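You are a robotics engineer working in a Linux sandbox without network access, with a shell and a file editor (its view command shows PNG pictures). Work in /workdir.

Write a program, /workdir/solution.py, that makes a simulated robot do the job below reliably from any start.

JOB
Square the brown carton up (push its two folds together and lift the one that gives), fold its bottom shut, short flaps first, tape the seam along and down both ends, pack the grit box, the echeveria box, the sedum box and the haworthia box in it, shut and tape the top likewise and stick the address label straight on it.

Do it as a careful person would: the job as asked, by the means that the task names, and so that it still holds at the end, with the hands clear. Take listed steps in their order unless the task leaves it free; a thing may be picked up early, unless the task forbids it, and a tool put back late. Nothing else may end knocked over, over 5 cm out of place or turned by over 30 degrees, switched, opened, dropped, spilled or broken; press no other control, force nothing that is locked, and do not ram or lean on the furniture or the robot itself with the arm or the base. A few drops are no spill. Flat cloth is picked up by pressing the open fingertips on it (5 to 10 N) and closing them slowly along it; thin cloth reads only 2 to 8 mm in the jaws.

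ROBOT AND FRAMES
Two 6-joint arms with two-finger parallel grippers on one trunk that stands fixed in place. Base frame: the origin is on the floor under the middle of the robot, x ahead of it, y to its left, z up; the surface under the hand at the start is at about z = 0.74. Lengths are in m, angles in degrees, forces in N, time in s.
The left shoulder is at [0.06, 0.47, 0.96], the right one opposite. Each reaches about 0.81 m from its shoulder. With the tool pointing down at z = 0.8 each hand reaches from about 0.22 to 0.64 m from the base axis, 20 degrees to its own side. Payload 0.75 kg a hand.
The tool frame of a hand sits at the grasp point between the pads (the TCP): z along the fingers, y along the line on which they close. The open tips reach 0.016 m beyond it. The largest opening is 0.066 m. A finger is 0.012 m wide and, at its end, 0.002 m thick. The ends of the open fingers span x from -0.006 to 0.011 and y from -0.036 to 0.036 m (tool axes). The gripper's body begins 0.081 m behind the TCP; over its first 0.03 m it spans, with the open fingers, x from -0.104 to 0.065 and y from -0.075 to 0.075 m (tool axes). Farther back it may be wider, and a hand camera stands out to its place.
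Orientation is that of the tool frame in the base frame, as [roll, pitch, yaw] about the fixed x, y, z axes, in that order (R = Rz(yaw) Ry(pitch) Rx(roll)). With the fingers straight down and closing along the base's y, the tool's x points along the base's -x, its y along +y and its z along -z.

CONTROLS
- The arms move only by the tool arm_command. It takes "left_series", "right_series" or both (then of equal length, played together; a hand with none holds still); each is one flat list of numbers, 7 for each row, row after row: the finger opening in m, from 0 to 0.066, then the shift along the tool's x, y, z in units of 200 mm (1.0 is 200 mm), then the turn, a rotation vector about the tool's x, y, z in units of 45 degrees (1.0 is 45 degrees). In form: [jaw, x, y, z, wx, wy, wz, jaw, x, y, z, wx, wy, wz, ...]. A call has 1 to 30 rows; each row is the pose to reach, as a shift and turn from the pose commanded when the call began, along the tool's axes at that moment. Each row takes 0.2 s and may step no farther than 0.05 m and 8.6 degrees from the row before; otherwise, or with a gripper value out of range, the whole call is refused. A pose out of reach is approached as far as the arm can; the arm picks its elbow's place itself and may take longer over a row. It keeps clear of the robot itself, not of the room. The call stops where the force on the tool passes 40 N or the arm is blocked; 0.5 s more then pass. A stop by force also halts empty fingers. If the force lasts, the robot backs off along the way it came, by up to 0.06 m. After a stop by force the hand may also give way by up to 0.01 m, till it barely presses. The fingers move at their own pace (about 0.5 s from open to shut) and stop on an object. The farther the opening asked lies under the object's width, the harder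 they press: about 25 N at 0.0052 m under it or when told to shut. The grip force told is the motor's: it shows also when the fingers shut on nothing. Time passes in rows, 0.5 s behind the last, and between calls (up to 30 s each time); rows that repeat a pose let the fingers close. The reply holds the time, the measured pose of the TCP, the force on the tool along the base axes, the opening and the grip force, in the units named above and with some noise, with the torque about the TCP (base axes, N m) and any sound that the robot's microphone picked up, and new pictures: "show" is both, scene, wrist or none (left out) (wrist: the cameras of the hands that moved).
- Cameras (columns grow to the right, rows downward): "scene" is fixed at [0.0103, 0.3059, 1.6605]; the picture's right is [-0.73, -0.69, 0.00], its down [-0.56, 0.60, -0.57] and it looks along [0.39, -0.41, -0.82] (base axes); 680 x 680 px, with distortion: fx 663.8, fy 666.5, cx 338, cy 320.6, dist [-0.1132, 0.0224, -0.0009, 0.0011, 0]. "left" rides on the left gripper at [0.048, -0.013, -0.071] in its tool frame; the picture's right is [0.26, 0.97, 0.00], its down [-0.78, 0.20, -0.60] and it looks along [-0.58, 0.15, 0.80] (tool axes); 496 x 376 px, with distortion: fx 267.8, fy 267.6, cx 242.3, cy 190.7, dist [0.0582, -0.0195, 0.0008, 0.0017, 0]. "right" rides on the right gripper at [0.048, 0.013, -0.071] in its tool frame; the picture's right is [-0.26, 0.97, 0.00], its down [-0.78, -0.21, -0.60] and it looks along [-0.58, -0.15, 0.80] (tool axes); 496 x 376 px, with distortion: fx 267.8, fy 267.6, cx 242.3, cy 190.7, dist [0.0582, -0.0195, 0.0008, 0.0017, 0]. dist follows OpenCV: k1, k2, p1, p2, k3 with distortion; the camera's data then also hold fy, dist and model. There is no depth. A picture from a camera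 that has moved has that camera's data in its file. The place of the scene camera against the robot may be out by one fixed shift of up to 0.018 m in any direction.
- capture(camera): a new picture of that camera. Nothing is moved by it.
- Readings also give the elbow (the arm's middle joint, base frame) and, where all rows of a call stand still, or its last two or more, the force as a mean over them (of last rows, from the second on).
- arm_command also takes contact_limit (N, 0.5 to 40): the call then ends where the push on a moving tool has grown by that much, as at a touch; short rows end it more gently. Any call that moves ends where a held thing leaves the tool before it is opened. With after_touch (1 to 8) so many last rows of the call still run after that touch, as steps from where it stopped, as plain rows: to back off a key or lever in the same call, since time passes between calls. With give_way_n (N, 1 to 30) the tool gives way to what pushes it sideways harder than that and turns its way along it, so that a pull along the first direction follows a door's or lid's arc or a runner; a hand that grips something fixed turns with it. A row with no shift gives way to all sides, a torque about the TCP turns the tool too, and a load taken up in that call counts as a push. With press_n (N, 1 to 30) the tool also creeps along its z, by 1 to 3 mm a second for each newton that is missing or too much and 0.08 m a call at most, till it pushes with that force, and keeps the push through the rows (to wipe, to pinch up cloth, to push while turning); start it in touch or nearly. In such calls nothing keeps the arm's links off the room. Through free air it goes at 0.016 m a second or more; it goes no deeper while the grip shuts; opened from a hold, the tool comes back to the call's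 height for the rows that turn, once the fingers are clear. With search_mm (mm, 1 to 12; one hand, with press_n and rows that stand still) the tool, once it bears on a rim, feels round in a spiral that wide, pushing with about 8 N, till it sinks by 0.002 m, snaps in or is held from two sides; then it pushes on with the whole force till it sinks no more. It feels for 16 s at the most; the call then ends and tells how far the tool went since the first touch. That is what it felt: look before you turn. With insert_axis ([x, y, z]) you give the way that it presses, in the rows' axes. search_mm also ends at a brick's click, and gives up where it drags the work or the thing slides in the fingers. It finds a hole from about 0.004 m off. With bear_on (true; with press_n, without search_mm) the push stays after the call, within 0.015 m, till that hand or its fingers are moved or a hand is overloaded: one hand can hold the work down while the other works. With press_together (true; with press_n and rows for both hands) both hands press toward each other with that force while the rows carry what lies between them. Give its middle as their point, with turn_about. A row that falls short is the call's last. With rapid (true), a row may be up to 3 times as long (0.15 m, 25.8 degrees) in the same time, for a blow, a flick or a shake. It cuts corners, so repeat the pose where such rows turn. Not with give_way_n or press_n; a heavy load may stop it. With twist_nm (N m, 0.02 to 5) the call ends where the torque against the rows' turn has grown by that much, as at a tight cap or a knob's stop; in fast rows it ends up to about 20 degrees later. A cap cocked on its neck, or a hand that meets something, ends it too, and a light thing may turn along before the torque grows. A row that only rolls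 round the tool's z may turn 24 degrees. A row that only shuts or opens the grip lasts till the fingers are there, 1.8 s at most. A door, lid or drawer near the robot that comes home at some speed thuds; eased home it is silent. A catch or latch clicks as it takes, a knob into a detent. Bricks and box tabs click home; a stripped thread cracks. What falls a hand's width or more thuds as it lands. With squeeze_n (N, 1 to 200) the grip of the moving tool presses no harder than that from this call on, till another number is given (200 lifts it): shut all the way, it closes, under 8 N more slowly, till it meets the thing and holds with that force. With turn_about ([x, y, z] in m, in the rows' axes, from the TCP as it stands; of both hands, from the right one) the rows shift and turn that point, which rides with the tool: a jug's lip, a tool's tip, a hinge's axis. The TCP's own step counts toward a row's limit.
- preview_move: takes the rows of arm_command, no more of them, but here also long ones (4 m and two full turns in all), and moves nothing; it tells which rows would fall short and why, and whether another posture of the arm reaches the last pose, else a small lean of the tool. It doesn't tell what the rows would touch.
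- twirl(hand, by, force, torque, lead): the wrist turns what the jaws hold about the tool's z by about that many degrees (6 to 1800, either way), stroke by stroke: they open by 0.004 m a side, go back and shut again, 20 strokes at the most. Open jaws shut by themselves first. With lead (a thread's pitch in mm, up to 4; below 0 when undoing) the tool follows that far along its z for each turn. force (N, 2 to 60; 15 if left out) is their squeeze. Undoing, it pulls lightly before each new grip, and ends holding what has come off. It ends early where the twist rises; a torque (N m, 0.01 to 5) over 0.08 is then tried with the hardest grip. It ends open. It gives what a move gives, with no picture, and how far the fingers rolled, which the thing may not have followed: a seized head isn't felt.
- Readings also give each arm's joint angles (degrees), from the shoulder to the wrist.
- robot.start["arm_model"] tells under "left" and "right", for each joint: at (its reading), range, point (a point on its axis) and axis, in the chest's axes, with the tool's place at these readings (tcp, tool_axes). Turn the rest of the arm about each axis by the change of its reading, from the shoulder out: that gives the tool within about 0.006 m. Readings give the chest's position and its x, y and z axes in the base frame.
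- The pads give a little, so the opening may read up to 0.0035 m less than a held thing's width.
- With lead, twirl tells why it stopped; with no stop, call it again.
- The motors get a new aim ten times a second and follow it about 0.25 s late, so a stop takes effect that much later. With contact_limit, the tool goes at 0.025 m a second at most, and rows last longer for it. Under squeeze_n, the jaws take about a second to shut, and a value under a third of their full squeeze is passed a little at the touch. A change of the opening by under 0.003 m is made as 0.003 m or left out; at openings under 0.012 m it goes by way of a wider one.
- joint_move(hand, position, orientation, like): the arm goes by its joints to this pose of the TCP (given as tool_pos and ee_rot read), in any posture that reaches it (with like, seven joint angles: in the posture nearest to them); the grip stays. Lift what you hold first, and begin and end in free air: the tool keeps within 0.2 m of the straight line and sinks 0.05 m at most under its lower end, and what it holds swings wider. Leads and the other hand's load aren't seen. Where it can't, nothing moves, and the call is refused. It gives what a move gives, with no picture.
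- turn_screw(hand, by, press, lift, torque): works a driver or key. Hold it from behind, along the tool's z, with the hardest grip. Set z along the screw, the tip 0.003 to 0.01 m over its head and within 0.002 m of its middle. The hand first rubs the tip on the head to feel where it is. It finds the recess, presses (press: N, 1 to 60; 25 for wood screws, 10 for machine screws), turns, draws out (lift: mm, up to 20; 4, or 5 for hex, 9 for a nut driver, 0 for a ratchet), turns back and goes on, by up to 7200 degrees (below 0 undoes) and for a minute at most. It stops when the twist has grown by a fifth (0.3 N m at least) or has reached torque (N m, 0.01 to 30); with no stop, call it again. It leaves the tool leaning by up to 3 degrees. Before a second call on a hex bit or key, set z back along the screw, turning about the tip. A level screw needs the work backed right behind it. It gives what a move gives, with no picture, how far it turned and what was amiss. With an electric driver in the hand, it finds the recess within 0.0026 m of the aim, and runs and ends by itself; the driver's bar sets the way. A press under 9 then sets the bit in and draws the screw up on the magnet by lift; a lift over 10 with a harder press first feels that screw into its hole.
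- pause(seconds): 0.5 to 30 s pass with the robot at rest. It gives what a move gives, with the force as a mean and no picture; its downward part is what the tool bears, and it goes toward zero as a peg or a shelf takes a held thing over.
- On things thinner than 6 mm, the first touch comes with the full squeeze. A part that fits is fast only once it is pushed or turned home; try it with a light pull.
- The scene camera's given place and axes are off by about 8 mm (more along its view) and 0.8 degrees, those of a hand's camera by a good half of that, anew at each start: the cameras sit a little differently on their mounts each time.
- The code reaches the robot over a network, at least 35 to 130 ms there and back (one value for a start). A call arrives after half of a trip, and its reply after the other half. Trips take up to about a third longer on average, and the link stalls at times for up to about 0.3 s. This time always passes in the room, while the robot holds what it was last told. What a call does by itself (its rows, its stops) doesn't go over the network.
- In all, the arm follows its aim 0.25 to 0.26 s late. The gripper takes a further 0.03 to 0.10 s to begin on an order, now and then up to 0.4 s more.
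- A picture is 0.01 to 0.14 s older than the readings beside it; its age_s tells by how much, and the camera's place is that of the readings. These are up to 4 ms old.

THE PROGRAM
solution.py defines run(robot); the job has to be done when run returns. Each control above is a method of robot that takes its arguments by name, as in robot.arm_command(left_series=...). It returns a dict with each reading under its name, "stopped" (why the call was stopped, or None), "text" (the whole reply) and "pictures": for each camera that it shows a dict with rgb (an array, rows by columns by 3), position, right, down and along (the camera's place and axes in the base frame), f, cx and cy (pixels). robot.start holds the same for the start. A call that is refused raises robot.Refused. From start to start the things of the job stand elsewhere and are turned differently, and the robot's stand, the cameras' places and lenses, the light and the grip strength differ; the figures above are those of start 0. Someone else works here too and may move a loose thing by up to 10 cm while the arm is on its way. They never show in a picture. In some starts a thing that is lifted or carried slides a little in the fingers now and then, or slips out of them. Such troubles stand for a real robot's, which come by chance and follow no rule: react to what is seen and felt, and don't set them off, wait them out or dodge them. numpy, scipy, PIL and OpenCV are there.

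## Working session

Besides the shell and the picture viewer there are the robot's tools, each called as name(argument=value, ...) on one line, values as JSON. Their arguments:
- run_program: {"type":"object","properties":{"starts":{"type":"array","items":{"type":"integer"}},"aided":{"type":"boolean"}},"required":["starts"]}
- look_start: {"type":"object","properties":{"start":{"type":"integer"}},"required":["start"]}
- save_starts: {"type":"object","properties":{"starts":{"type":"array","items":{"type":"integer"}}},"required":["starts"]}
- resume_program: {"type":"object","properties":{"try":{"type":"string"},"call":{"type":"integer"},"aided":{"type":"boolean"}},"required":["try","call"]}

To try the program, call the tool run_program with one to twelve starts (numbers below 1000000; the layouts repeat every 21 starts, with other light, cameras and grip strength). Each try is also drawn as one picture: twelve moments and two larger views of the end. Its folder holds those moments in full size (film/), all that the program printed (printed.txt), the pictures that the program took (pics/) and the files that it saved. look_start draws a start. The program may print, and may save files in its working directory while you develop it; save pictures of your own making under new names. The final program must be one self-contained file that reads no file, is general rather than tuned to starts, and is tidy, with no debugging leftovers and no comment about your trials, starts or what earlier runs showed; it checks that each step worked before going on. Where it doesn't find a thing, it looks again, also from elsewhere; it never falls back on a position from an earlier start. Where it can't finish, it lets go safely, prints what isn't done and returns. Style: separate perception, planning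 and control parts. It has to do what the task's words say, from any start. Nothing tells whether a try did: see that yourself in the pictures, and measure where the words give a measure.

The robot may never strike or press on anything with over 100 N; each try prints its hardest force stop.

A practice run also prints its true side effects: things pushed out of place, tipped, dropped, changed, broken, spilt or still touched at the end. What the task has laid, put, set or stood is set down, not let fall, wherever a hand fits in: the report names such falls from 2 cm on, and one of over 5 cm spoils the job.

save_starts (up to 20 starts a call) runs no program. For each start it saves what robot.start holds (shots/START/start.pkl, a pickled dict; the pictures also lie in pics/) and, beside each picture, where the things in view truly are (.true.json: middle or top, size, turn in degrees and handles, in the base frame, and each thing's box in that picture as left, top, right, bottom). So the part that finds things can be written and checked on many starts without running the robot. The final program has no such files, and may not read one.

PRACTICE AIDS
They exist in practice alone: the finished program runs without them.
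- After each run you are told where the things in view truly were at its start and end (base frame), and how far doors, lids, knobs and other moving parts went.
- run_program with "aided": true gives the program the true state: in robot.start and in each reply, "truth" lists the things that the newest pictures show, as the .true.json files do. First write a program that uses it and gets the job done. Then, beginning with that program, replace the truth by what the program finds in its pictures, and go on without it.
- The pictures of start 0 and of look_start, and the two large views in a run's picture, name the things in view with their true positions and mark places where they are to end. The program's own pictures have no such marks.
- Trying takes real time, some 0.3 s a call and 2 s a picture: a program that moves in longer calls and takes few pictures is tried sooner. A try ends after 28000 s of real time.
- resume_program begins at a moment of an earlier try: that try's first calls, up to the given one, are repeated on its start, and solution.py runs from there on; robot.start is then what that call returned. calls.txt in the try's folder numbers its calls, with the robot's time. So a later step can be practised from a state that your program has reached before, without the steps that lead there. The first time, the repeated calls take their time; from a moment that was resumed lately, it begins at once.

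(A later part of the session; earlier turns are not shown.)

```bash
cd /workdir; cat src/0_head.py src/1_geometry.py src/2a_camera.py src/2b_things.py
```

```text
"""Erect a flat carton, tape its bottom, pack four boxes, tape its top and label it.

Lengths are in m, angles in degrees, forces in N; places are in the base frame.
The file has five parts: geometry, perception, planning, control and the job.
"""
import itertools
import math
from dataclasses import dataclass, field, replace
from functools import lru_cache

import cv2
import numpy as np
from scipy.optimize import least_squares
from scipy.spatial.distance import cdist
from scipy.spatial.transform import Rotation

HANDS = ("left", "right")
OTHER = {"left": "right", "right": "left"}
TABLE = 0.74
OPEN = 0.066
TIP = 0.016


class Failure(Exception):
    """A step that could not be done."""
# ----------------------------------------------------------------------------
# Geometry and arm kinematics
# ----------------------------------------------------------------------------

def vec(*values):
    return np.array(values, float)


UP = vec(0, 0, 1)


def norm(v):
    return float(np.linalg.norm(v))


def unit(v):
    v = np.asarray(v, float)
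    return v / np.linalg.norm(v, axis=-1, keepdims=True)


def sin(a):
    return math.sin(math.radians(a))


def cos(a):
    return math.cos(math.radians(a))


def wrap(a, period=360):
    return (a + period / 2) % period - period / 2


def heading(v):
    return math.degrees(math.atan2(v[1], v[0]))


def rx(a):
    return np.array([[1, 0, 0], [0, cos(a), -sin(a)], [0, sin(a), cos(a)]])


def ry(a):
    return np.array([[cos(a), 0, sin(a)], [0, 1, 0], [-sin(a), 0, cos(a)]])


def rz(a):
    return np.array([[cos(a), -sin(a), 0], [sin(a), cos(a), 0], [0, 0, 1]])


def turn_of(R):
    return np.degrees(Rotation.from_matrix(R).as_rotvec())


def turned(v):
    return Rotation.from_rotvec(np.radians(v)).as_matrix()


def aim(yaw, lean, roll=0):
    """Tool pointing down, its tip leaned toward the azimuth `yaw`, rolled about itself."""
    return rz(yaw) @ ry(180 - lean) @ rz(roll)


def frame(z, y):
    """Axes with the given z, and y as near to the given y as can be."""
    z = unit(z)
    y = unit(y - z * np.dot(y, z))
    return np.column_stack([np.cross(y, z), y, z])


SIDE = {"left": -1, "right": 1}
SHOULDER = {"left": vec(0.06, 0.47, 0.96), "right": vec(0.06, -0.47, 0.96)}
UPPER_ARM, FOREARM, HAND, ARM_BEND = 0.30594, 0.3, 0.2, 11.31
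JOINT_LOW = vec(-175, -104, 16, -175, -105, -175)
JOINT_HIGH = vec(175, 70, 178, 175, 126, 175)


def forward(hand, q):
    """TCP, tool axes, elbow and wrist for the six joint angles."""
    side = SIDE[hand]
    base = rz(side * q[0])
    elbow = SHOULDER[hand] + base @ ry(q[1] + ARM_BEND)[:, 2] * UPPER_ARM
    fore = base @ ry(q[1] + q[2])
    wrist = elbow + fore[:, 2] * FOREARM
    R = fore @ rz(side * q[3]) @ ry(q[4]) @ rz(side * q[5])
    return wrist + R[:, 2] * HAND, R, elbow, wrist


def joint_axes(hand, q):
    """Direction of each joint's axis and a point on it."""
    side = SIDE[hand]
    _, R, elbow, wrist = forward(hand, q)
    base = rz(side * q[0])
    fore = base @ ry(q[1] + q[2])
    axes = [side * UP, base[:, 1], base[:, 1], side * fore[:, 2],
            (fore @ rz(side * q[3]))[:, 1], side * R[:, 2]]
    return np.array(axes), np.array([SHOULDER[hand]] * 2 + [elbow] + [wrist] * 3)


def inverse(hand, p, R, flipped=False):
    """Joint angles for a tool pose with either bend of the wrist; None if out of reach."""
    side = SIDE[hand]
    w = p - R[:, 2] * HAND - SHOULDER[hand]
    c = (w @ w - UPPER_ARM ** 2 - FOREARM ** 2) / (2 * UPPER_ARM * FOREARM)
    if c > 1:
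        return None
    bend = math.acos(max(c, -1))
    lift = (math.atan2(math.hypot(w[0], w[1]), w[2])
            - math.atan2(FOREARM * math.sin(bend), UPPER_ARM + FOREARM * math.cos(bend)))
    yaw, q2, q3 = heading(w), math.degrees(lift) - ARM_BEND, math.degrees(bend) + ARM_BEND
    M = (rz(yaw) @ ry(q2 + q3)).T @ R
    q4, q6 = heading(M[:, 2]), heading((-M[2, 0], M[2, 1]))
    q5 = math.degrees(math.acos(min(1, max(-1, M[2, 2]))))
    if flipped:
        q4, q5, q6 = wrap(q4 + 180), -q5, wrap(q6 + 180)
    return vec(side * yaw, q2, q3, side * q4, q5, side * q6)


def inverse_near(hand, p, R, near):
    """The joint angles that continue from `near` without a jump."""
    q = inverse(hand, p, R)
    if q is None:
        return None
    other = q * vec(1, 1, 1, 1, -1, 1) + vec(0, 0, 0, 180, 0, 180)
    return min((near + wrap(k - near) for k in (q, other)), key=lambda k: np.abs(k - near).sum())


def joint_margin(q):
    return -math.inf if q is None else float(min((q - JOINT_LOW).min(), (JOINT_HIGH - q).min()))


@dataclass
class Block:
    """A box in space: its middle, its axes and its three edge lengths."""
    centre: np.ndarray
    R: np.ndarray
    size: np.ndarray

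    @property
    def yaw(self):
        return heading(self.R[:, 0])

    def at(self, *local):
        return self.centre + self.R @ vec(*local)

    def way(self, *local):
        return self.R @ vec(*local)

    def corners(self):
        signs = np.array(list(itertools.product((-0.5, 0.5), repeat=3)))
        return self.centre + (signs * self.size) @ self.R.T

    def distance(self, points):
        """Signed distance of each point from the box."""
        d = np.abs((points - self.centre) @ self.R) - self.size / 2
        return np.linalg.norm(np.maximum(d, 0), axis=-1) + np.minimum(d.max(-1), 0)


@dataclass
class Goal:
    """A pose of the TCP, the opening of the fingers, and the force and torque to exert there."""
    p: np.ndarray
    R: np.ndarray
    jaw: float = None
    push: np.ndarray = field(default_factory=lambda: np.zeros(3))
    twist: np.ndarray = field(default_factory=lambda: np.zeros(3))

    def shifted(self, shift, **changes):
        """The goal moved into free air, where it pushes on nothing."""
        return replace(Goal(self.p + shift, self.R, self.jaw), **changes)

    @property
    def tip(self):
        return self.p + self.R[:, 2] * TIP


def tip_goal(tip, R, jaw=None, push=(0, 0, 0)):
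    """The goal that puts the middle between the fingertips at `tip`."""
    return Goal(tip - R[:, 2] * TIP, R, jaw, vec(*push))


def touch_goal(point, normal, R, force=0.0, jaw=0.0):
    """The goal where the fingertips bear on a face at `point`, against its normal."""
    across = R.T @ normal
    corner = vec(0.0025 - 0.006 * np.clip(4 * across[0], -1, 1),
                 0 if jaw else -0.002 * np.clip(4 * across[1], -1, 1), TIP)
    return Goal(point - R @ corner, R, jaw, -force * normal)
# ----------------------------------------------------------------------------
# Perception: cameras and self-calibration
# ----------------------------------------------------------------------------

class View:
    """One picture with its lens and its place; `p` and `R` hold the calibrated place."""

    def __init__(self, name, picture, joints=None):
        self.name, self.joints, self.rgb = name, joints, np.asarray(picture["rgb"])
        u, _, vt = np.linalg.svd(np.array([picture[k] for k in ("right", "down", "along")], float))
        self.told = np.array(picture["position"], float), u @ vt
        self.p, self.R = self.told
        self.K = np.array([[picture["f"], 0, picture["cx"]],
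                           [0, picture.get("fy", picture["f"]), picture["cy"]], [0, 0, 1.0]])
        self.dist = np.array(picture.get("dist", [0] * 5), float)
        self.free = np.ones(self.rgb.shape[:2], bool)

    def project(self, points):
        local = (np.asarray(points, float) - self.p) @ self.R.T
        x, y = np.moveaxis(local[..., :2] / np.maximum(local[..., 2:], 1e-4), -1, 0)
        k1, k2, p1, p2, k3 = self.dist
        r2 = np.minimum(x * x + y * y, 2.5)
        gain = 1 + r2 * (k1 + r2 * (k2 + r2 * k3))
        u = x * gain + 2 * p1 * x * y + p2 * (r2 + 2 * x * x)
        v = y * gain + p1 * (r2 + 2 * y * y) + 2 * p2 * x * y
        return np.stack([self.K[0, 0] * u + self.K[0, 2], self.K[1, 1] * v + self.K[1, 2]], -1)

    def bearings(self, pixels):
        """Unit rays in the camera's axes."""
        pixels = np.asarray(pixels, float)
        flat = cv2.undistortPoints(pixels.reshape(-1, 1, 2), self.K, self.dist).reshape(-1, 2)
        return unit(np.c_[flat, np.ones(len(flat))]).reshape(pixels.shape[:-1] + (3,))

    def on_plane(self, pixels, z):
        rays = self.bearings(pixels) @ self.R
        return self.p + rays * ((z - self.p[2]) / rays[..., 2])[..., None]

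    def sees(self, pixels):
        """Whether these pixels lie in the picture and are not hidden by the robot."""
        rows, columns = self.free.shape
        u, v = pixels[..., 0], pixels[..., 1]
        inside = (u > 1) & (u < columns - 2) & (v > 1) & (v < rows - 2)
        return inside & self.free[np.clip(v, 0, rows - 1).round().astype(int),
                                  np.clip(u, 0, columns - 1).round().astype(int)]

    def sample(self, pixels, image=None):
        """Interpolated values of the picture at a two-dimensional array of pixels."""
        pixels = np.clip(pixels, -1e4, 1e4).astype(np.float32)
        return cv2.remap(self.rgb if image is None else image, pixels[..., 0], pixels[..., 1],
                         cv2.INTER_LINEAR, borderMode=cv2.BORDER_REPLICATE)


class Calibration:
    """The offsets of the joint readings and of the cameras' mounts.

    They are found by a bundle adjustment over features that several pictures share.
    """
    SLOTS = {"left": slice(6, 12), "right": slice(18, 24), "scene": slice(24, 30)}
    JOINTS = {"left": slice(0, 6), "right": slice(12, 18)}
    SPREAD = np.r_[np.tile([1.0, 0.3, 0.3, 3, 3, 3, 0.004, 0.004, 0.004, 0.25, 0.25, 0.25], 2),
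                   [0.012] * 3, [0.8] * 3]

    def __init__(self):
        self.x = np.zeros(30)
        self.covariance = np.diag(self.SPREAD ** 2)
        self.landmarks = np.zeros((0, 3))

    def offsets(self, hand):
        return self.x[self.JOINTS[hand]]

    def place(self, view):
        """Give the view its true place; returns how that place varies with the unknowns."""
        p, R = view.told
        axes = np.eye(3)
        slope = np.zeros((6, 30))
        if view.name != "scene":
            q = view.joints + self.offsets(view.name)
            tcp_told, axes_told = forward(view.name, view.joints)[:2]
            tcp, axes = forward(view.name, q)[:2]
            change = axes @ axes_told.T
            p, R = tcp + change @ (p - tcp_told), R @ change.T
            directions, points = joint_axes(view.name, q)
            slope[:, self.JOINTS[view.name]] = np.radians(
                np.c_[np.cross(directions, p - points), directions].T)
        mount = self.x[self.SLOTS[view.name]]
        view.p, view.R = p + axes @ mount[:3], R @ turned(axes @ mount[3:]).T
        slope[:, self.SLOTS[view.name]] = np.kron(np.diag([1, math.radians(1)]), axes)
        return slope

    def tool_spread(self, hand, q):
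        """Standard error of the TCP's place at these joint angles."""
        directions, points = joint_axes(hand, q)
        slope = np.radians(np.cross(directions, forward(hand, q)[0] - points)).T
        block = self.covariance[self.JOINTS[hand], self.JOINTS[hand]]
        return math.sqrt(np.trace(slope @ block @ slope.T))

    def solve(self, views):
        marks = [find_features(view) for view in views]
        pairs = {(a, b): match_features(marks[a][1], marks[b][1])
                 for a in range(len(views)) for b in range(a)}
        for tolerance in (0.06, 0.01, 0.003):
            for view in views:
                self.place(view)
            tracks = link_features(views, marks, pairs, tolerance)
            if len(tracks) < 30:
                return
            self.adjust(views, marks, tracks, coarse=tolerance > 0.005)

    def adjust(self, views, marks, tracks, coarse):
        seen_by = np.array([v for track in tracks for v, _ in track])
        point_of = np.array([k for k, track in enumerate(tracks) for _ in track])
        bearings = np.array([marks[v][0][i] for track in tracks for v, i in track])
        across = unit(np.cross(bearings, [0, 1, 0]))
        focal = np.array([views[v].K[0, 0] for v in seen_by])
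        gauge = np.stack([across, np.cross(bearings, across)], 1) * focal[:, None, None]

        def per_point(values):
            total = np.zeros((len(tracks),) + values.shape[1:])
            np.add.at(total, point_of, values)
            return total

        points = None
        for step in range(14):
            slopes = np.array([self.place(view) for view in views])[seen_by]
            origins = np.array([view.p for view in views])[seen_by]
            planes = gauge @ np.array([view.R for view in views])[seen_by]
            if points is None:
                normal = planes.transpose(0, 2, 1) @ planes
                points = np.linalg.solve(per_point(normal) + np.eye(3),
                                         per_point(normal @ origins[..., None]))[..., 0]
            rays = points[point_of] - origins
            depth = np.linalg.norm(rays, axis=1)[:, None, None]
            rays = unit(rays)[:, None, :]
            error = (planes * rays).sum(2, keepdims=True)
            miss = np.linalg.norm(error[..., 0], axis=1)
            weight = 1 / (1 + (miss / max(0.8, 30 * coarse * 0.6 ** step)) ** 2)[:, None, None]
            by_point = (planes - error * rays) / depth
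            by_unknown = np.concatenate([-by_point, np.cross(planes, rays)], 2) @ slopes
            wp, wu = ((j * weight).transpose(0, 2, 1) for j in (by_point, by_unknown))
            soft = np.linalg.inv(per_point(wp @ by_point) + 100 * np.eye(3))
            link, pull = per_point(wu @ by_point), per_point(wp @ error)
            self.covariance = np.linalg.inv(
                (wu @ by_unknown).sum(0) - (link @ soft @ link.transpose(0, 2, 1)).sum(0)
                + np.diag(self.SPREAD ** -2))
            change = -self.covariance @ (((wu @ error).sum(0) - (link @ soft @ pull).sum(0))[:, 0]
                                         + self.x / self.SPREAD ** 2)
            self.x = self.x + change
            points = points - (soft @ (pull + link.transpose(0, 2, 1) @ change[:, None]))[..., 0]
        sure = (per_point(1.0 * (miss < 1)) >= 3) & (np.trace(soft, axis1=1, axis2=2) < 0.004 ** 2)
        self.landmarks = points[sure]
        for view in views:
            self.place(view)


def find_features(view):
    """Bearings and descriptors of the picture's SIFT features."""
    sift = cv2.SIFT_create(contrastThreshold=0.015, enable_precise_upscale=True)
    keys, looks = sift.detectAndCompute(cv2.cvtColor(view.rgb, cv2.COLOR_RGB2GRAY),
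                                        view.free.astype(np.uint8))
    if len(keys) < 2:
        return np.zeros((0, 3)), np.zeros((0, 128))
    return (view.bearings([key.pt for key in keys]),
            np.sqrt(looks / (looks.sum(1, keepdims=True) + 1e-9)))


def match_features(a, b):
    if min(len(a), len(b)) < 2:
        return np.zeros(0, int), np.zeros(0, int)
    likeness = a @ b.T
    mine, best = np.arange(len(a)), likeness.argmax(1)
    apart = np.sqrt(np.maximum(2 - 2 * np.partition(likeness, -2, axis=1)[:, -2:], 0))
    good = (likeness.argmax(0)[best] == mine) & (apart[:, 1] < 0.8 * apart[:, 0])
    return mine[good], best[good]


def link_features(views, marks, pairs, tolerance):
    """Chain the matches whose rays meet in the room into tracks of (view, feature)."""
    parent = {}

    def root(key):
        while parent.setdefault(key, key) != key:
            key = parent[key]
        return key

    for (a, b), (i, j) in pairs.items():
        ray_a, ray_b = marks[a][0][i] @ views[a].R, marks[b][0][j] @ views[b].R
        base = views[b].p - views[a].p
        c = (ray_a * ray_b).sum(1)
        s = (ray_a @ base - c * (ray_b @ base)) / np.maximum(1 - c * c, 1e-9)
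        t = s * c - ray_b @ base
        gap = np.linalg.norm(ray_a * s[:, None] - base - ray_b * t[:, None], axis=1)
        good = (np.minimum(s, t) > 0.08) & (np.maximum(s, t) < 2) & (gap < tolerance * (s + t))
        i, j = i[good], j[good]
        if tolerance > 0.02 and len(i) >= 10:
            flat = [m[:, :2] / m[:, 2:] for m in (marks[a][0][i], marks[b][0][j])]
            fits = cv2.findEssentialMat(*flat, np.eye(3), cv2.RANSAC, 0.999, 0.004)[1]
            fits = np.zeros(len(i), bool) if fits is None else fits.ravel() > 0
            i, j = i[fits], j[fits]
        if len(i) >= (10 if tolerance > 0.02 else 4):
            for x, y in zip(i, j):
                parent[root((a, x))] = root((b, y))
    tracks = {}
    for key in list(parent):
        tracks.setdefault(root(key), []).append(key)
    return [t for t in tracks.values() if len({v for v, _ in t}) > 0.8 * len(t)]
# ----------------------------------------------------------------------------
# Perception: the things of the job
# ----------------------------------------------------------------------------

LENGTH, WIDTH, HEIGHT, FLAP, CARD = 0.22, 0.15, 0.096, 0.075, 0.0035
BOX_SIZES = {"grit": vec(0.075, 0.045, 0.032), "echeveria": vec(0.085, 0.05, 0.04),
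             "sedum": vec(0.085, 0.05, 0.04), "haworthia": vec(0.085, 0.05, 0.04)}
ROLLER = vec(0.1415, -0.0505, 0)
```

```bash
cd /workdir; cat src/3a_body.py src/3b_plans.py
```

```text
# ----------------------------------------------------------------------------
# Planning: the robot's shape, clearances and postures
# ----------------------------------------------------------------------------

def finger_points(jaw, side, depths=(0, 0.015, 0.035, 0.055, 0.075, 0.095)):
    """Points on the edges of one wedge-shaped finger, in the tool's axes."""
    return np.array([(0.0025 + sx * (0.006 + 0.305 * min(d, 0.075)),
                      side * (jaw / 2 + across), TIP - d)
                     for d in depths for sx in (-1, 1)
                     for across in (0.07 * d, 0.002 + 0.384 * min(d, 0.08))])


def grid_points(xs, ys, zs):
    return np.array(list(itertools.product(xs, ys, zs)), float)


RAIL = grid_points((-0.035, 0.015), np.linspace(-0.072, 0.072, 7), (-0.081, -0.115))
HOUSING = np.array([(x, y, z) for x, z in ((-0.064, -0.113), (-0.083, -0.104), (-0.102, -0.095),
                                           (-0.118, -0.122), (-0.08, -0.145))
                    for y in (-0.022, 0, 0.022)])
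LENS = grid_points((0.04, 0.066), (-0.024, 0.024), (-0.078, -0.1))


PLATFORM = Block(vec(-0.12, 0, 0.8), np.eye(3), vec(0.6, 1.24, 0.066))
SWEEP = np.radians(vec(0.55, 0.55, 0.45, 0.18, 0.22, 0.08))


@lru_cache
def gripper_points(jaw):
    return np.vstack([finger_points(jaw, -1), finger_points(jaw, 1), RAIL, HOUSING, LENS])


def body_spheres(hand, q, jaw):
    """Centres and radii of spheres that outline an arm and its gripper."""
    tcp, R, elbow, wrist = forward(hand, q)
    hard = gripper_points(round(jaw, 3))
    links = np.vstack([np.linspace(tcp - 0.135 * R[:, 2], wrist, 3),
                       np.linspace(wrist, elbow, 8)[1:],
                       np.linspace(elbow, SHOULDER[hand], 6)[1:-1]])
    return (np.vstack([tcp + hard @ R.T, links]),
            np.r_[np.zeros(len(hard)), np.full(len(links), 0.04)])


class Room:
    """What one arm has to keep clear of: blocks, the table and the spheres of the other arm."""

    def __init__(self, blocks, spheres=None):
        blocks = [PLATFORM, *blocks]
        self.centres = np.array([block.centre for block in blocks])[:, None]
        self.axes = np.array([block.R for block in blocks])
        self.halves = np.array([block.size for block in blocks])[:, None] / 2
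        self.spheres = spheres

    def gap(self, points, radii, table=True):
        d = np.abs((points - self.centres) @ self.axes) - self.halves
        gaps = (np.linalg.norm(np.maximum(d, 0), axis=-1) + np.minimum(d.max(-1), 0)).min(0)
        if table:
            gaps = np.minimum(gaps, points[:, 2] - TABLE)
        if self.spheres is not None:
            gaps = np.minimum(gaps, (cdist(points, self.spheres[0]) - self.spheres[1]).min(1) - 0.015)
        return float((gaps - radii).min())


def follow(hand, goals, first):
    """Joint angles along the goals, from those of the first; None if the arm cannot follow."""
    path = [first]
    for goal in densified(goals)[1:]:
        if path[-1] is None:
            return None
        path.append(inverse_near(hand, goal.p, goal.R, path[-1]))
    return None if path[-1] is None else np.array(path)


def ease(path):
    """How comfortable a joint path is: degrees left to the limits and to the straight wrist."""
    if path is None:
        return -math.inf
    return min(min(joint_margin(q) for q in path) - 5, np.abs(path[:, 4]).min() - 6)


def best_posture(hand, goals):
    """The first joint angles of the easier way to follow the goals, and its ease."""
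    paths = [follow(hand, goals, inverse(hand, goals[0].p, goals[0].R, flipped))
             for flipped in (False, True)]
    path = max(paths, key=lambda path: min(ease(path), 20))
    return (None if path is None else path[0]), ease(path)


def steps_between(a, b, shift, turn):
    return max(1, math.ceil(norm(b.p - a.p) / shift - 1e-6),
               math.ceil(norm(turn_of(a.R.T @ b.R)) / turn - 1e-6))


def between(a, b, count):
    """`count` evenly spaced goals from just after a up to b."""
    turn = turn_of(a.R.T @ b.R)
    return [Goal(a.p + (b.p - a.p) * t, a.R @ turned(turn * t), b.jaw,
                 a.push + (b.push - a.push) * t, a.twist + (b.twist - a.twist) * t)
            for t in np.arange(1, count + 1) / count]


def densified(goals, shift=0.03, turn=10):
    out = [goals[0]]
    for a, b in zip(goals, goals[1:]):
        out += between(a, b, steps_between(a, b, shift, turn))
    return out


def find_way(start, end, gap, margin=0.025):
    """Joint angles that lead from start to end in straight legs, with `gap(q)` over the margin
    but for the ends; None if none are found. Two random trees grow toward each other."""
    ends = [(q, gap(q) - 0.002) for q in (start, end)]
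    rng = np.random.default_rng(0)

    def is_free(a, b):
        for q in np.linspace(a, b, 2 + int(np.abs((b - a) * SWEEP).sum() / 0.02))[:0:-1]:
            if gap(q) < min(margin, *(g + 0.1 * np.abs((q - e) * SWEEP).sum() for e, g in ends)):
                return False
        return True

    def grow(tree, target):
        nodes = np.array([branch[-1] for branch in tree])
        branch = tree[int(np.abs((nodes - target) * SWEEP).sum(1).argmin())]
        for q in np.linspace(branch[-1], target,
                             2 + int(np.abs((target - branch[-1]) * SWEEP).sum() / 0.12))[1:]:
            if not is_free(branch[-1], q):
                return branch, False
            branch = branch + [q]
            tree.append(branch)
        return branch, True

    if is_free(start, end):
        return [end]
    trees = [[[start]], [[end]]]
    for attempt in range(400):
        k = attempt % 2
        target = (start + (end - start) * rng.random() - vec(0, 15, 0, 0, 0, 0)
                  + rng.normal(size=6) * vec(15, 20, 20, 20, 20, 20) * (1 + attempt / 150))
        mine, _ = grow(trees[k], np.clip(target, JOINT_LOW + 6, JOINT_HIGH - 6))
        other, met = grow(trees[1 - k], mine[-1])
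        if met:
            way, legs = (mine + other[-2::-1])[::1 - 2 * k], []
            while len(way) > 1:
                way = way[next((i for i in range(len(way) - 1, 1, -1) if is_free(way[0], way[i])),
                               1):]
                legs.append(way[0])
            return legs
    return None


def hide_robot(view, q, jaw):
    """Mark the pixels of a view that the arms cover."""
    covered = np.zeros(view.free.shape, np.uint8)

    def cover(points):
        local = (points - view.p) @ view.R.T
        shown = local[:, 2] > np.maximum(0.004, 0.62 * np.hypot(local[:, 0], local[:, 1]))
        if shown.sum() > 2:
            cv2.fillConvexPoly(covered, cv2.convexHull(view.project(points[shown]).astype(int)), 1)

    ball = unit(grid_points((-1, 0.01, 1), (-1, 0.01, 1), (-1, 0.01, 1)))
    for hand in HANDS:
        tcp, R, elbow, wrist = forward(hand, q[hand])
        parts = []
        for side in (-1, 1):
            edges = finger_points(jaw[hand], side, np.linspace(0, 0.095, 20)).reshape(-1, 4, 3)
            parts.append(np.linspace(edges[:, :, None], edges[:, None], 8).reshape(-1, 3))
        if hand != view.name:
            parts += [RAIL, HOUSING, LENS]
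            for a, b, radius in ((tcp - 0.125 * R[:, 2], wrist, 0.045), (wrist, elbow, 0.045),
                                 (elbow, SHOULDER[hand], 0.055)):
                cover((np.linspace(a, b, 6)[:, None] + radius * ball).reshape(-1, 3))
        for part in parts:
            cover(tcp + part @ R.T)
    view.free = cv2.dilate(covered, np.ones((7, 7) if view.name == "scene" else (15, 15))) == 0
# ----------------------------------------------------------------------------
# Planning: the hands' ways through each step
# ----------------------------------------------------------------------------

SURVEY = {
    "left": [(50, 40, 60, -20, 110, 45), (50, 35, 65, -25, 45, 90), (50, 30, 85, -75, 25, 30),
             (70, -5, 115, -55, 65, -45), (75, 25, 95, -70, 90, -115), (35, 25, 65, -15, 95, -95),
             (-15, -20, 150, -110, -70, -155), (50, -15, 140, 0, 20, 90),
             (55, 35, 70, 140, -45, 95)],
    "right": [(65, 35, 55, -10, 90, 0), (60, 45, 55, -60, 85, 30), (35, 45, 65, 70, 60, 50),
              (60, 40, 55, 120, -75, 50), (25, -10, 145, 145, 20, -20), (-20, 15, 95, 75, 75, 0),
              (20, 5, 105, -15, 25, 5), (65, 0, 125, -125, 20, -70), (40, 40, 55, -145, -55, 140)]}
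PARKED = {"left": vec(-5, -20, 105, 0, 85, -5), "right": vec(-5, -20, 105, 0, 85, -5)}
BOARD = Block(vec(0.87, -0.2, 0.87), np.eye(3), vec(0.32, 0.9, 0.3))
SQUARING_PLACE = Block(vec(0.43, -0.15, TABLE), rz(-90), np.zeros(3))
WORK_PLACE = Block(vec(0.405, -0.155, TABLE), rz(-48), np.zeros(3))
END = {"left": -1, "right": 1}


def viewpoint(target, azimuth, dip, distance):
    """A pose that shows the target to the hand's camera, beyond the fingertips."""
    R = aim(azimuth, 44 - dip)
    return Goal(target - distance * aim(azimuth, 90 - dip)[:, 2] - R @ vec(0.048, 0, -0.071), R)


def easiest(hand, ways):
    return max(ways, key=lambda way: best_posture(hand, way)[1])


def fold_stop(flat, force=0.0):
    """The left fingertips on the table, as a stop for the flat carton's left fold."""
    return tip_goal(flat.at(-0.119, 0, 0.001), aim(flat.yaw, 35, -90), 0.0,
                    0.8 * force * flat.R[:, 0] - 9 * UP)


def fold_pusher(flat, x, z, force, lean=8, down=0):
    return tip_goal(flat.at(x, 0, z), aim(flat.yaw + 180, lean, 90), 0.0,
                    -force * flat.R[:, 0] - down * UP)


def fold_lifter(flat, angle):
    """The right fingers leading the right fold round its arc, and the force that this takes."""
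    force = np.interp(angle, (6, 15, 25, 40, 55), (22, 16, 10, 5, 3))
    lean = np.interp(angle, (78, 90), (8, -24))
    low = np.interp(angle, (6, 60, 78), (0.003, 0.004, 0.022))
    overhang = 21 - lean
    return fold_pusher(flat, 0.114 + 0.147 * cos(angle) + low * sin(overhang),
                       0.002 + 0.147 * sin(angle) - low * cos(overhang), force, lean), force


def standing_ways(tube, place):
    """The ways into the lying carton's near mouth, and on to stand it with that mouth up.
    `tube` has its z out of that mouth and its y upward."""
    turn = wrap(place.yaw - tube.yaw)

    def pinch(tube, roll, jaw, back=0.0, tilt=0):
        return tip_goal(tube.at(0, WIDTH / 2, HEIGHT / 2 - 0.017 + back),
                        tube.R @ rx(-tilt) @ aim(0, 0, roll), jaw)

    def on_the_way(t, lift):
        moved = Block(tube.centre + (place.centre - tube.centre) * t,
                      rz(turn * t) @ tube.R @ rx(-90 * t), tube.size)
        moved.centre[2] += TABLE + lift - moved.corners()[:, 2].min()
        return moved

    def ways(roll):
        return ([pinch(tube, roll, 0.05, 0.105, 25).shifted(0.08 * UP),
                 pinch(tube, roll, 0.05, 0.105, 25), pinch(tube, roll, 0.05, 0.05, 15),
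                 pinch(tube, roll, 0.03, 0.02), pinch(tube, roll, 0.03)],
                [pinch(on_the_way(t, 0.015), roll, 0.0) for t in np.linspace(0, 1, 13)]
                + [pinch(on_the_way(1, 0), roll, 0.0)])

    enter, carry = max(map(ways, (0, 180)), key=lambda w: best_posture("right", w[0] + w[1])[1])
    down = carry[-1]
    leave = [Goal(down.p + UP * rise, turned(place.R[:, 1] * lean) @ down.R, 0.03)
             for rise, lean in ((0.02, 0), (0.105, 15))]
    return enter, carry, leave


def short_flap_way(rim, hand):
    """From outside a short flap, with it far into the carton, and back out."""
    end = END[hand]

    def at(angle, roll, away=0.0):
        reach = np.interp(angle, (0, 80), (0.062, 0.04))
        normal = rim.way(end * cos(angle), 0, sin(angle))
        point = rim.at(end * (0.1065 - reach * sin(angle)), 0, reach * cos(angle))
        return touch_goal(point + normal * (CARD + away), normal,
                          aim(rim.yaw + 90 + 90 * end, np.interp(angle, (45, 110), (35, 18)), roll),
                          0 if away else np.interp(angle, (0, 45), (0, 6)))

    def way(roll):
        return ([at(0, roll, 0.025).shifted(rim.way(0.04 * end, 0, 0.04)), at(0, roll, 0.025)]
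                + [at(angle, roll) for angle in np.linspace(0, 135, 10)]
                + [at(75, roll, 0.01), at(60, roll, 0.02),
                   at(60, roll, 0.02).shifted(rim.way(0.06 * end, 0, 0.05))])

    return easiest(hand, map(way, (90, -90)))


def wedge_way(rim):
    """The open right fingers going down between the short flaps, to keep both under the rim."""
    def way(twist):
        down = touch_goal(rim.at(0, -0.032, -0.018), UP, aim(rim.yaw - 90 + twist, 0), 0, OPEN)
        return [down.shifted(0.115 * UP), down.shifted(0.04 * UP), down]

    return easiest("right", map(way, (-20, 20)))


def flap_pinch(rim, angle, jaw, back=0.0):
    """The left fingers round the far long flap's end, with that flap at the given angle."""
    R = rim.R @ rx(angle)
    goal = tip_goal(rim.at(0, WIDTH / 2 - CARD / 2, 0) + R @ vec(-0.088 - back, 0, 0.052),
                    R @ aim(0, 75), jaw)
    return goal if jaw else replace(goal, push=-3 * UP, twist=rim.way(min(angle / 130, 0.3), 0, 0))


def against(pinch, pusher):
    """The pinch, bracing the carton against the other hand's level push."""
    force = -pusher.push * vec(1, 1, 0)
    return replace(pinch, push=pinch.push + force,
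                   twist=pinch.twist + np.cross(pusher.tip - pinch.tip, force) * UP)


def near_flap_way(rim):
    """From outside the near long flap, with it down flat, and back out."""
    def at(angle, roll, away=0.0):
        reach = np.interp(angle, (0, 90), (0.062, 0.05))
        normal = rim.way(0, -cos(angle), sin(angle))
        point = rim.at(np.interp(angle, (45, 80), (-0.035, 0.035)),
                       reach * sin(angle) - WIDTH / 2 + CARD, reach * cos(angle))
        return touch_goal(point + normal * (CARD + away), normal, aim(rim.yaw + 90, 25, roll),
                          0 if away else np.interp(angle, (0, 25), (0, 5)))

    return ([at(0, 90, 0.04).shifted(0.07 * UP), at(0, 90, 0.04)]
            + [at(angle, 90) for angle in np.linspace(0, 90, 9)]
            + [at(90, 90).shifted(rim.way(0.02, -0.03, 0.06))])


def seam_press_way(rim):
    """The open left fingers laying both long flaps flat, near the left end."""
    down = touch_goal(rim.at(-0.065, 0, CARD), UP, aim(rim.yaw, 45), 12, OPEN)
    return [down.shifted(rim.way(0, 0.02, 0.1)), down.shifted(rim.way(0, 0.02, 0.06)),
            down.shifted(0.01 * UP, push=-4 * UP), down]


def steady_way(rim):
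    """The left fingers bearing on the far long flap, clear of the gun's way."""
    down = touch_goal(rim.at(-0.05, 0.052, CARD), UP, aim(rim.yaw - 48, 55), 15)
    return [down.shifted(0.03 * UP), down.shifted(0.01 * UP), down]


def gun_grip(gun):
    return Goal(gun.at(-0.046, -0.017, -0.002), aim(gun.yaw, 48, 180), 0.045)


def gun_turns(gun):
    """Both ways round, from over the gun's place to holding it for taping."""
    return [[replace(gun_grip(gun), jaw=0.0).shifted(0.15 * UP)]
            + [Goal(vec(0.36, -0.48, 1.0), aim(gun.yaw, 0, roll), 0.0) for roll in (180, half, 0)]
            for half in (90, -90)]


def gun_goal(held, rim, x, z, pitch, push=(0, 0)):
    """The goal that puts the roller at x and z from the rim's middle. `held` is the roller's
    place and the gun's axes in the tool; a positive pitch leans the handle to the left end."""
    R = rim.R @ ry(-pitch) @ frame(vec(0, -1, 0), vec(1, 0, 0)) @ held.R.T
    return Goal(rim.at(x, 0, z) - R @ held.centre, R, 0.0, rim.way(push[0], 0, push[1]))


def gun_way(held, rim, *stations):
    """Goals through stations of (x, z, pitch, push along x, push along z)."""
    stations = np.array([station + (0,) * (5 - len(station)) for station in stations], float)
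    rows = [stations[0]]
    for a, b in zip(stations, stations[1:]):
        rows += list(np.linspace(a, b, 2 + int(abs(b[2] - a[2]) / 7))[1:])
    return [gun_goal(held, rim, *row[:3], row[3:]) for row in rows]


def turning_ways(walls, place):
    """The ways of both hands to clamp the carton's end walls, turn it over and set it down.
    The open left fingers roll it, and lean only away from their camera's housing; the shut
    right ones are its pivot."""
    start = walls.at(0, 0, 0.008)
    high = place.at(0, 0, 0.21) + vec(0.02, 0, 0)
    low = place.at(0, 0, 0.043) + vec(0.012, 0, 0)

    def clamp(centre, yaw, roll, lean, away=0.0):
        along = rz(yaw)[:, 0]
        reach, force = LENGTH / 2 + CARD + away, 0 if away else 8
        return (touch_goal(centre - reach * along, -along,
                           rz(yaw) @ rx(roll) @ aim(0, 90 + lean), force, OPEN),
                touch_goal(centre + reach * along, along, aim(yaw + 150, 55), force))

    steps = {"near": [clamp(start + 0.04 * UP, walls.yaw, 0, -20, 0.03),
                      clamp(start, walls.yaw, 0, -6, 0.008)],
             "clamp": [clamp(start, walls.yaw, 0, -6)],
             "lift": [clamp(start + 0.03 * UP, walls.yaw, 0, -6), clamp(high, place.yaw, 0, 0)],
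             "roll": [clamp(high, place.yaw, SENSE * roll, 0) for roll in range(15, 181, 15)],
             "lower": [clamp(low + rise * UP, place.yaw, 180, lean)
                       for rise, lean in ((0.09, 35), (0.01, 45))],
             "down": [clamp(low - 0.002 * UP, place.yaw, 180, 45)],
             "leave": [clamp(low + 0.003 * UP, place.yaw, 180, 45, 0.01),
                       clamp(low + 0.08 * UP, place.yaw, 180, 45, 0.03)]}
    return {name: dict(zip(HANDS, map(list, zip(*pairs)))) for name, pairs in steps.items()}


def spreading_way(rim, hand):
    """From inside a long flap, with it outward and down, and back up."""
    side = -END[hand]
    R = aim(rim.yaw + 5, 45, 30) if hand == "left" else aim(rim.yaw + 180, 20, -90)

    def at(angle, away=0.0):
        normal = rim.way(0, -side * cos(angle), sin(angle))
        reach = np.interp(angle, (0, 60), (0.062, 0.052))
        point = rim.at(0.015, side * (WIDTH / 2 + reach * sin(angle)), reach * cos(angle))
        return touch_goal(point + normal * (CARD / 2 + away), normal, R,
                          0 if away else np.interp(angle, (0, 24), (0, 6)))

    return ([at(0, 0.016).shifted(0.05 * UP), at(0, 0.016)]
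            + [at(angle) for angle in np.linspace(0, 105, 10)]
            + [at(50, 0.01), at(50, 0.01).shifted(0.07 * UP)])
```

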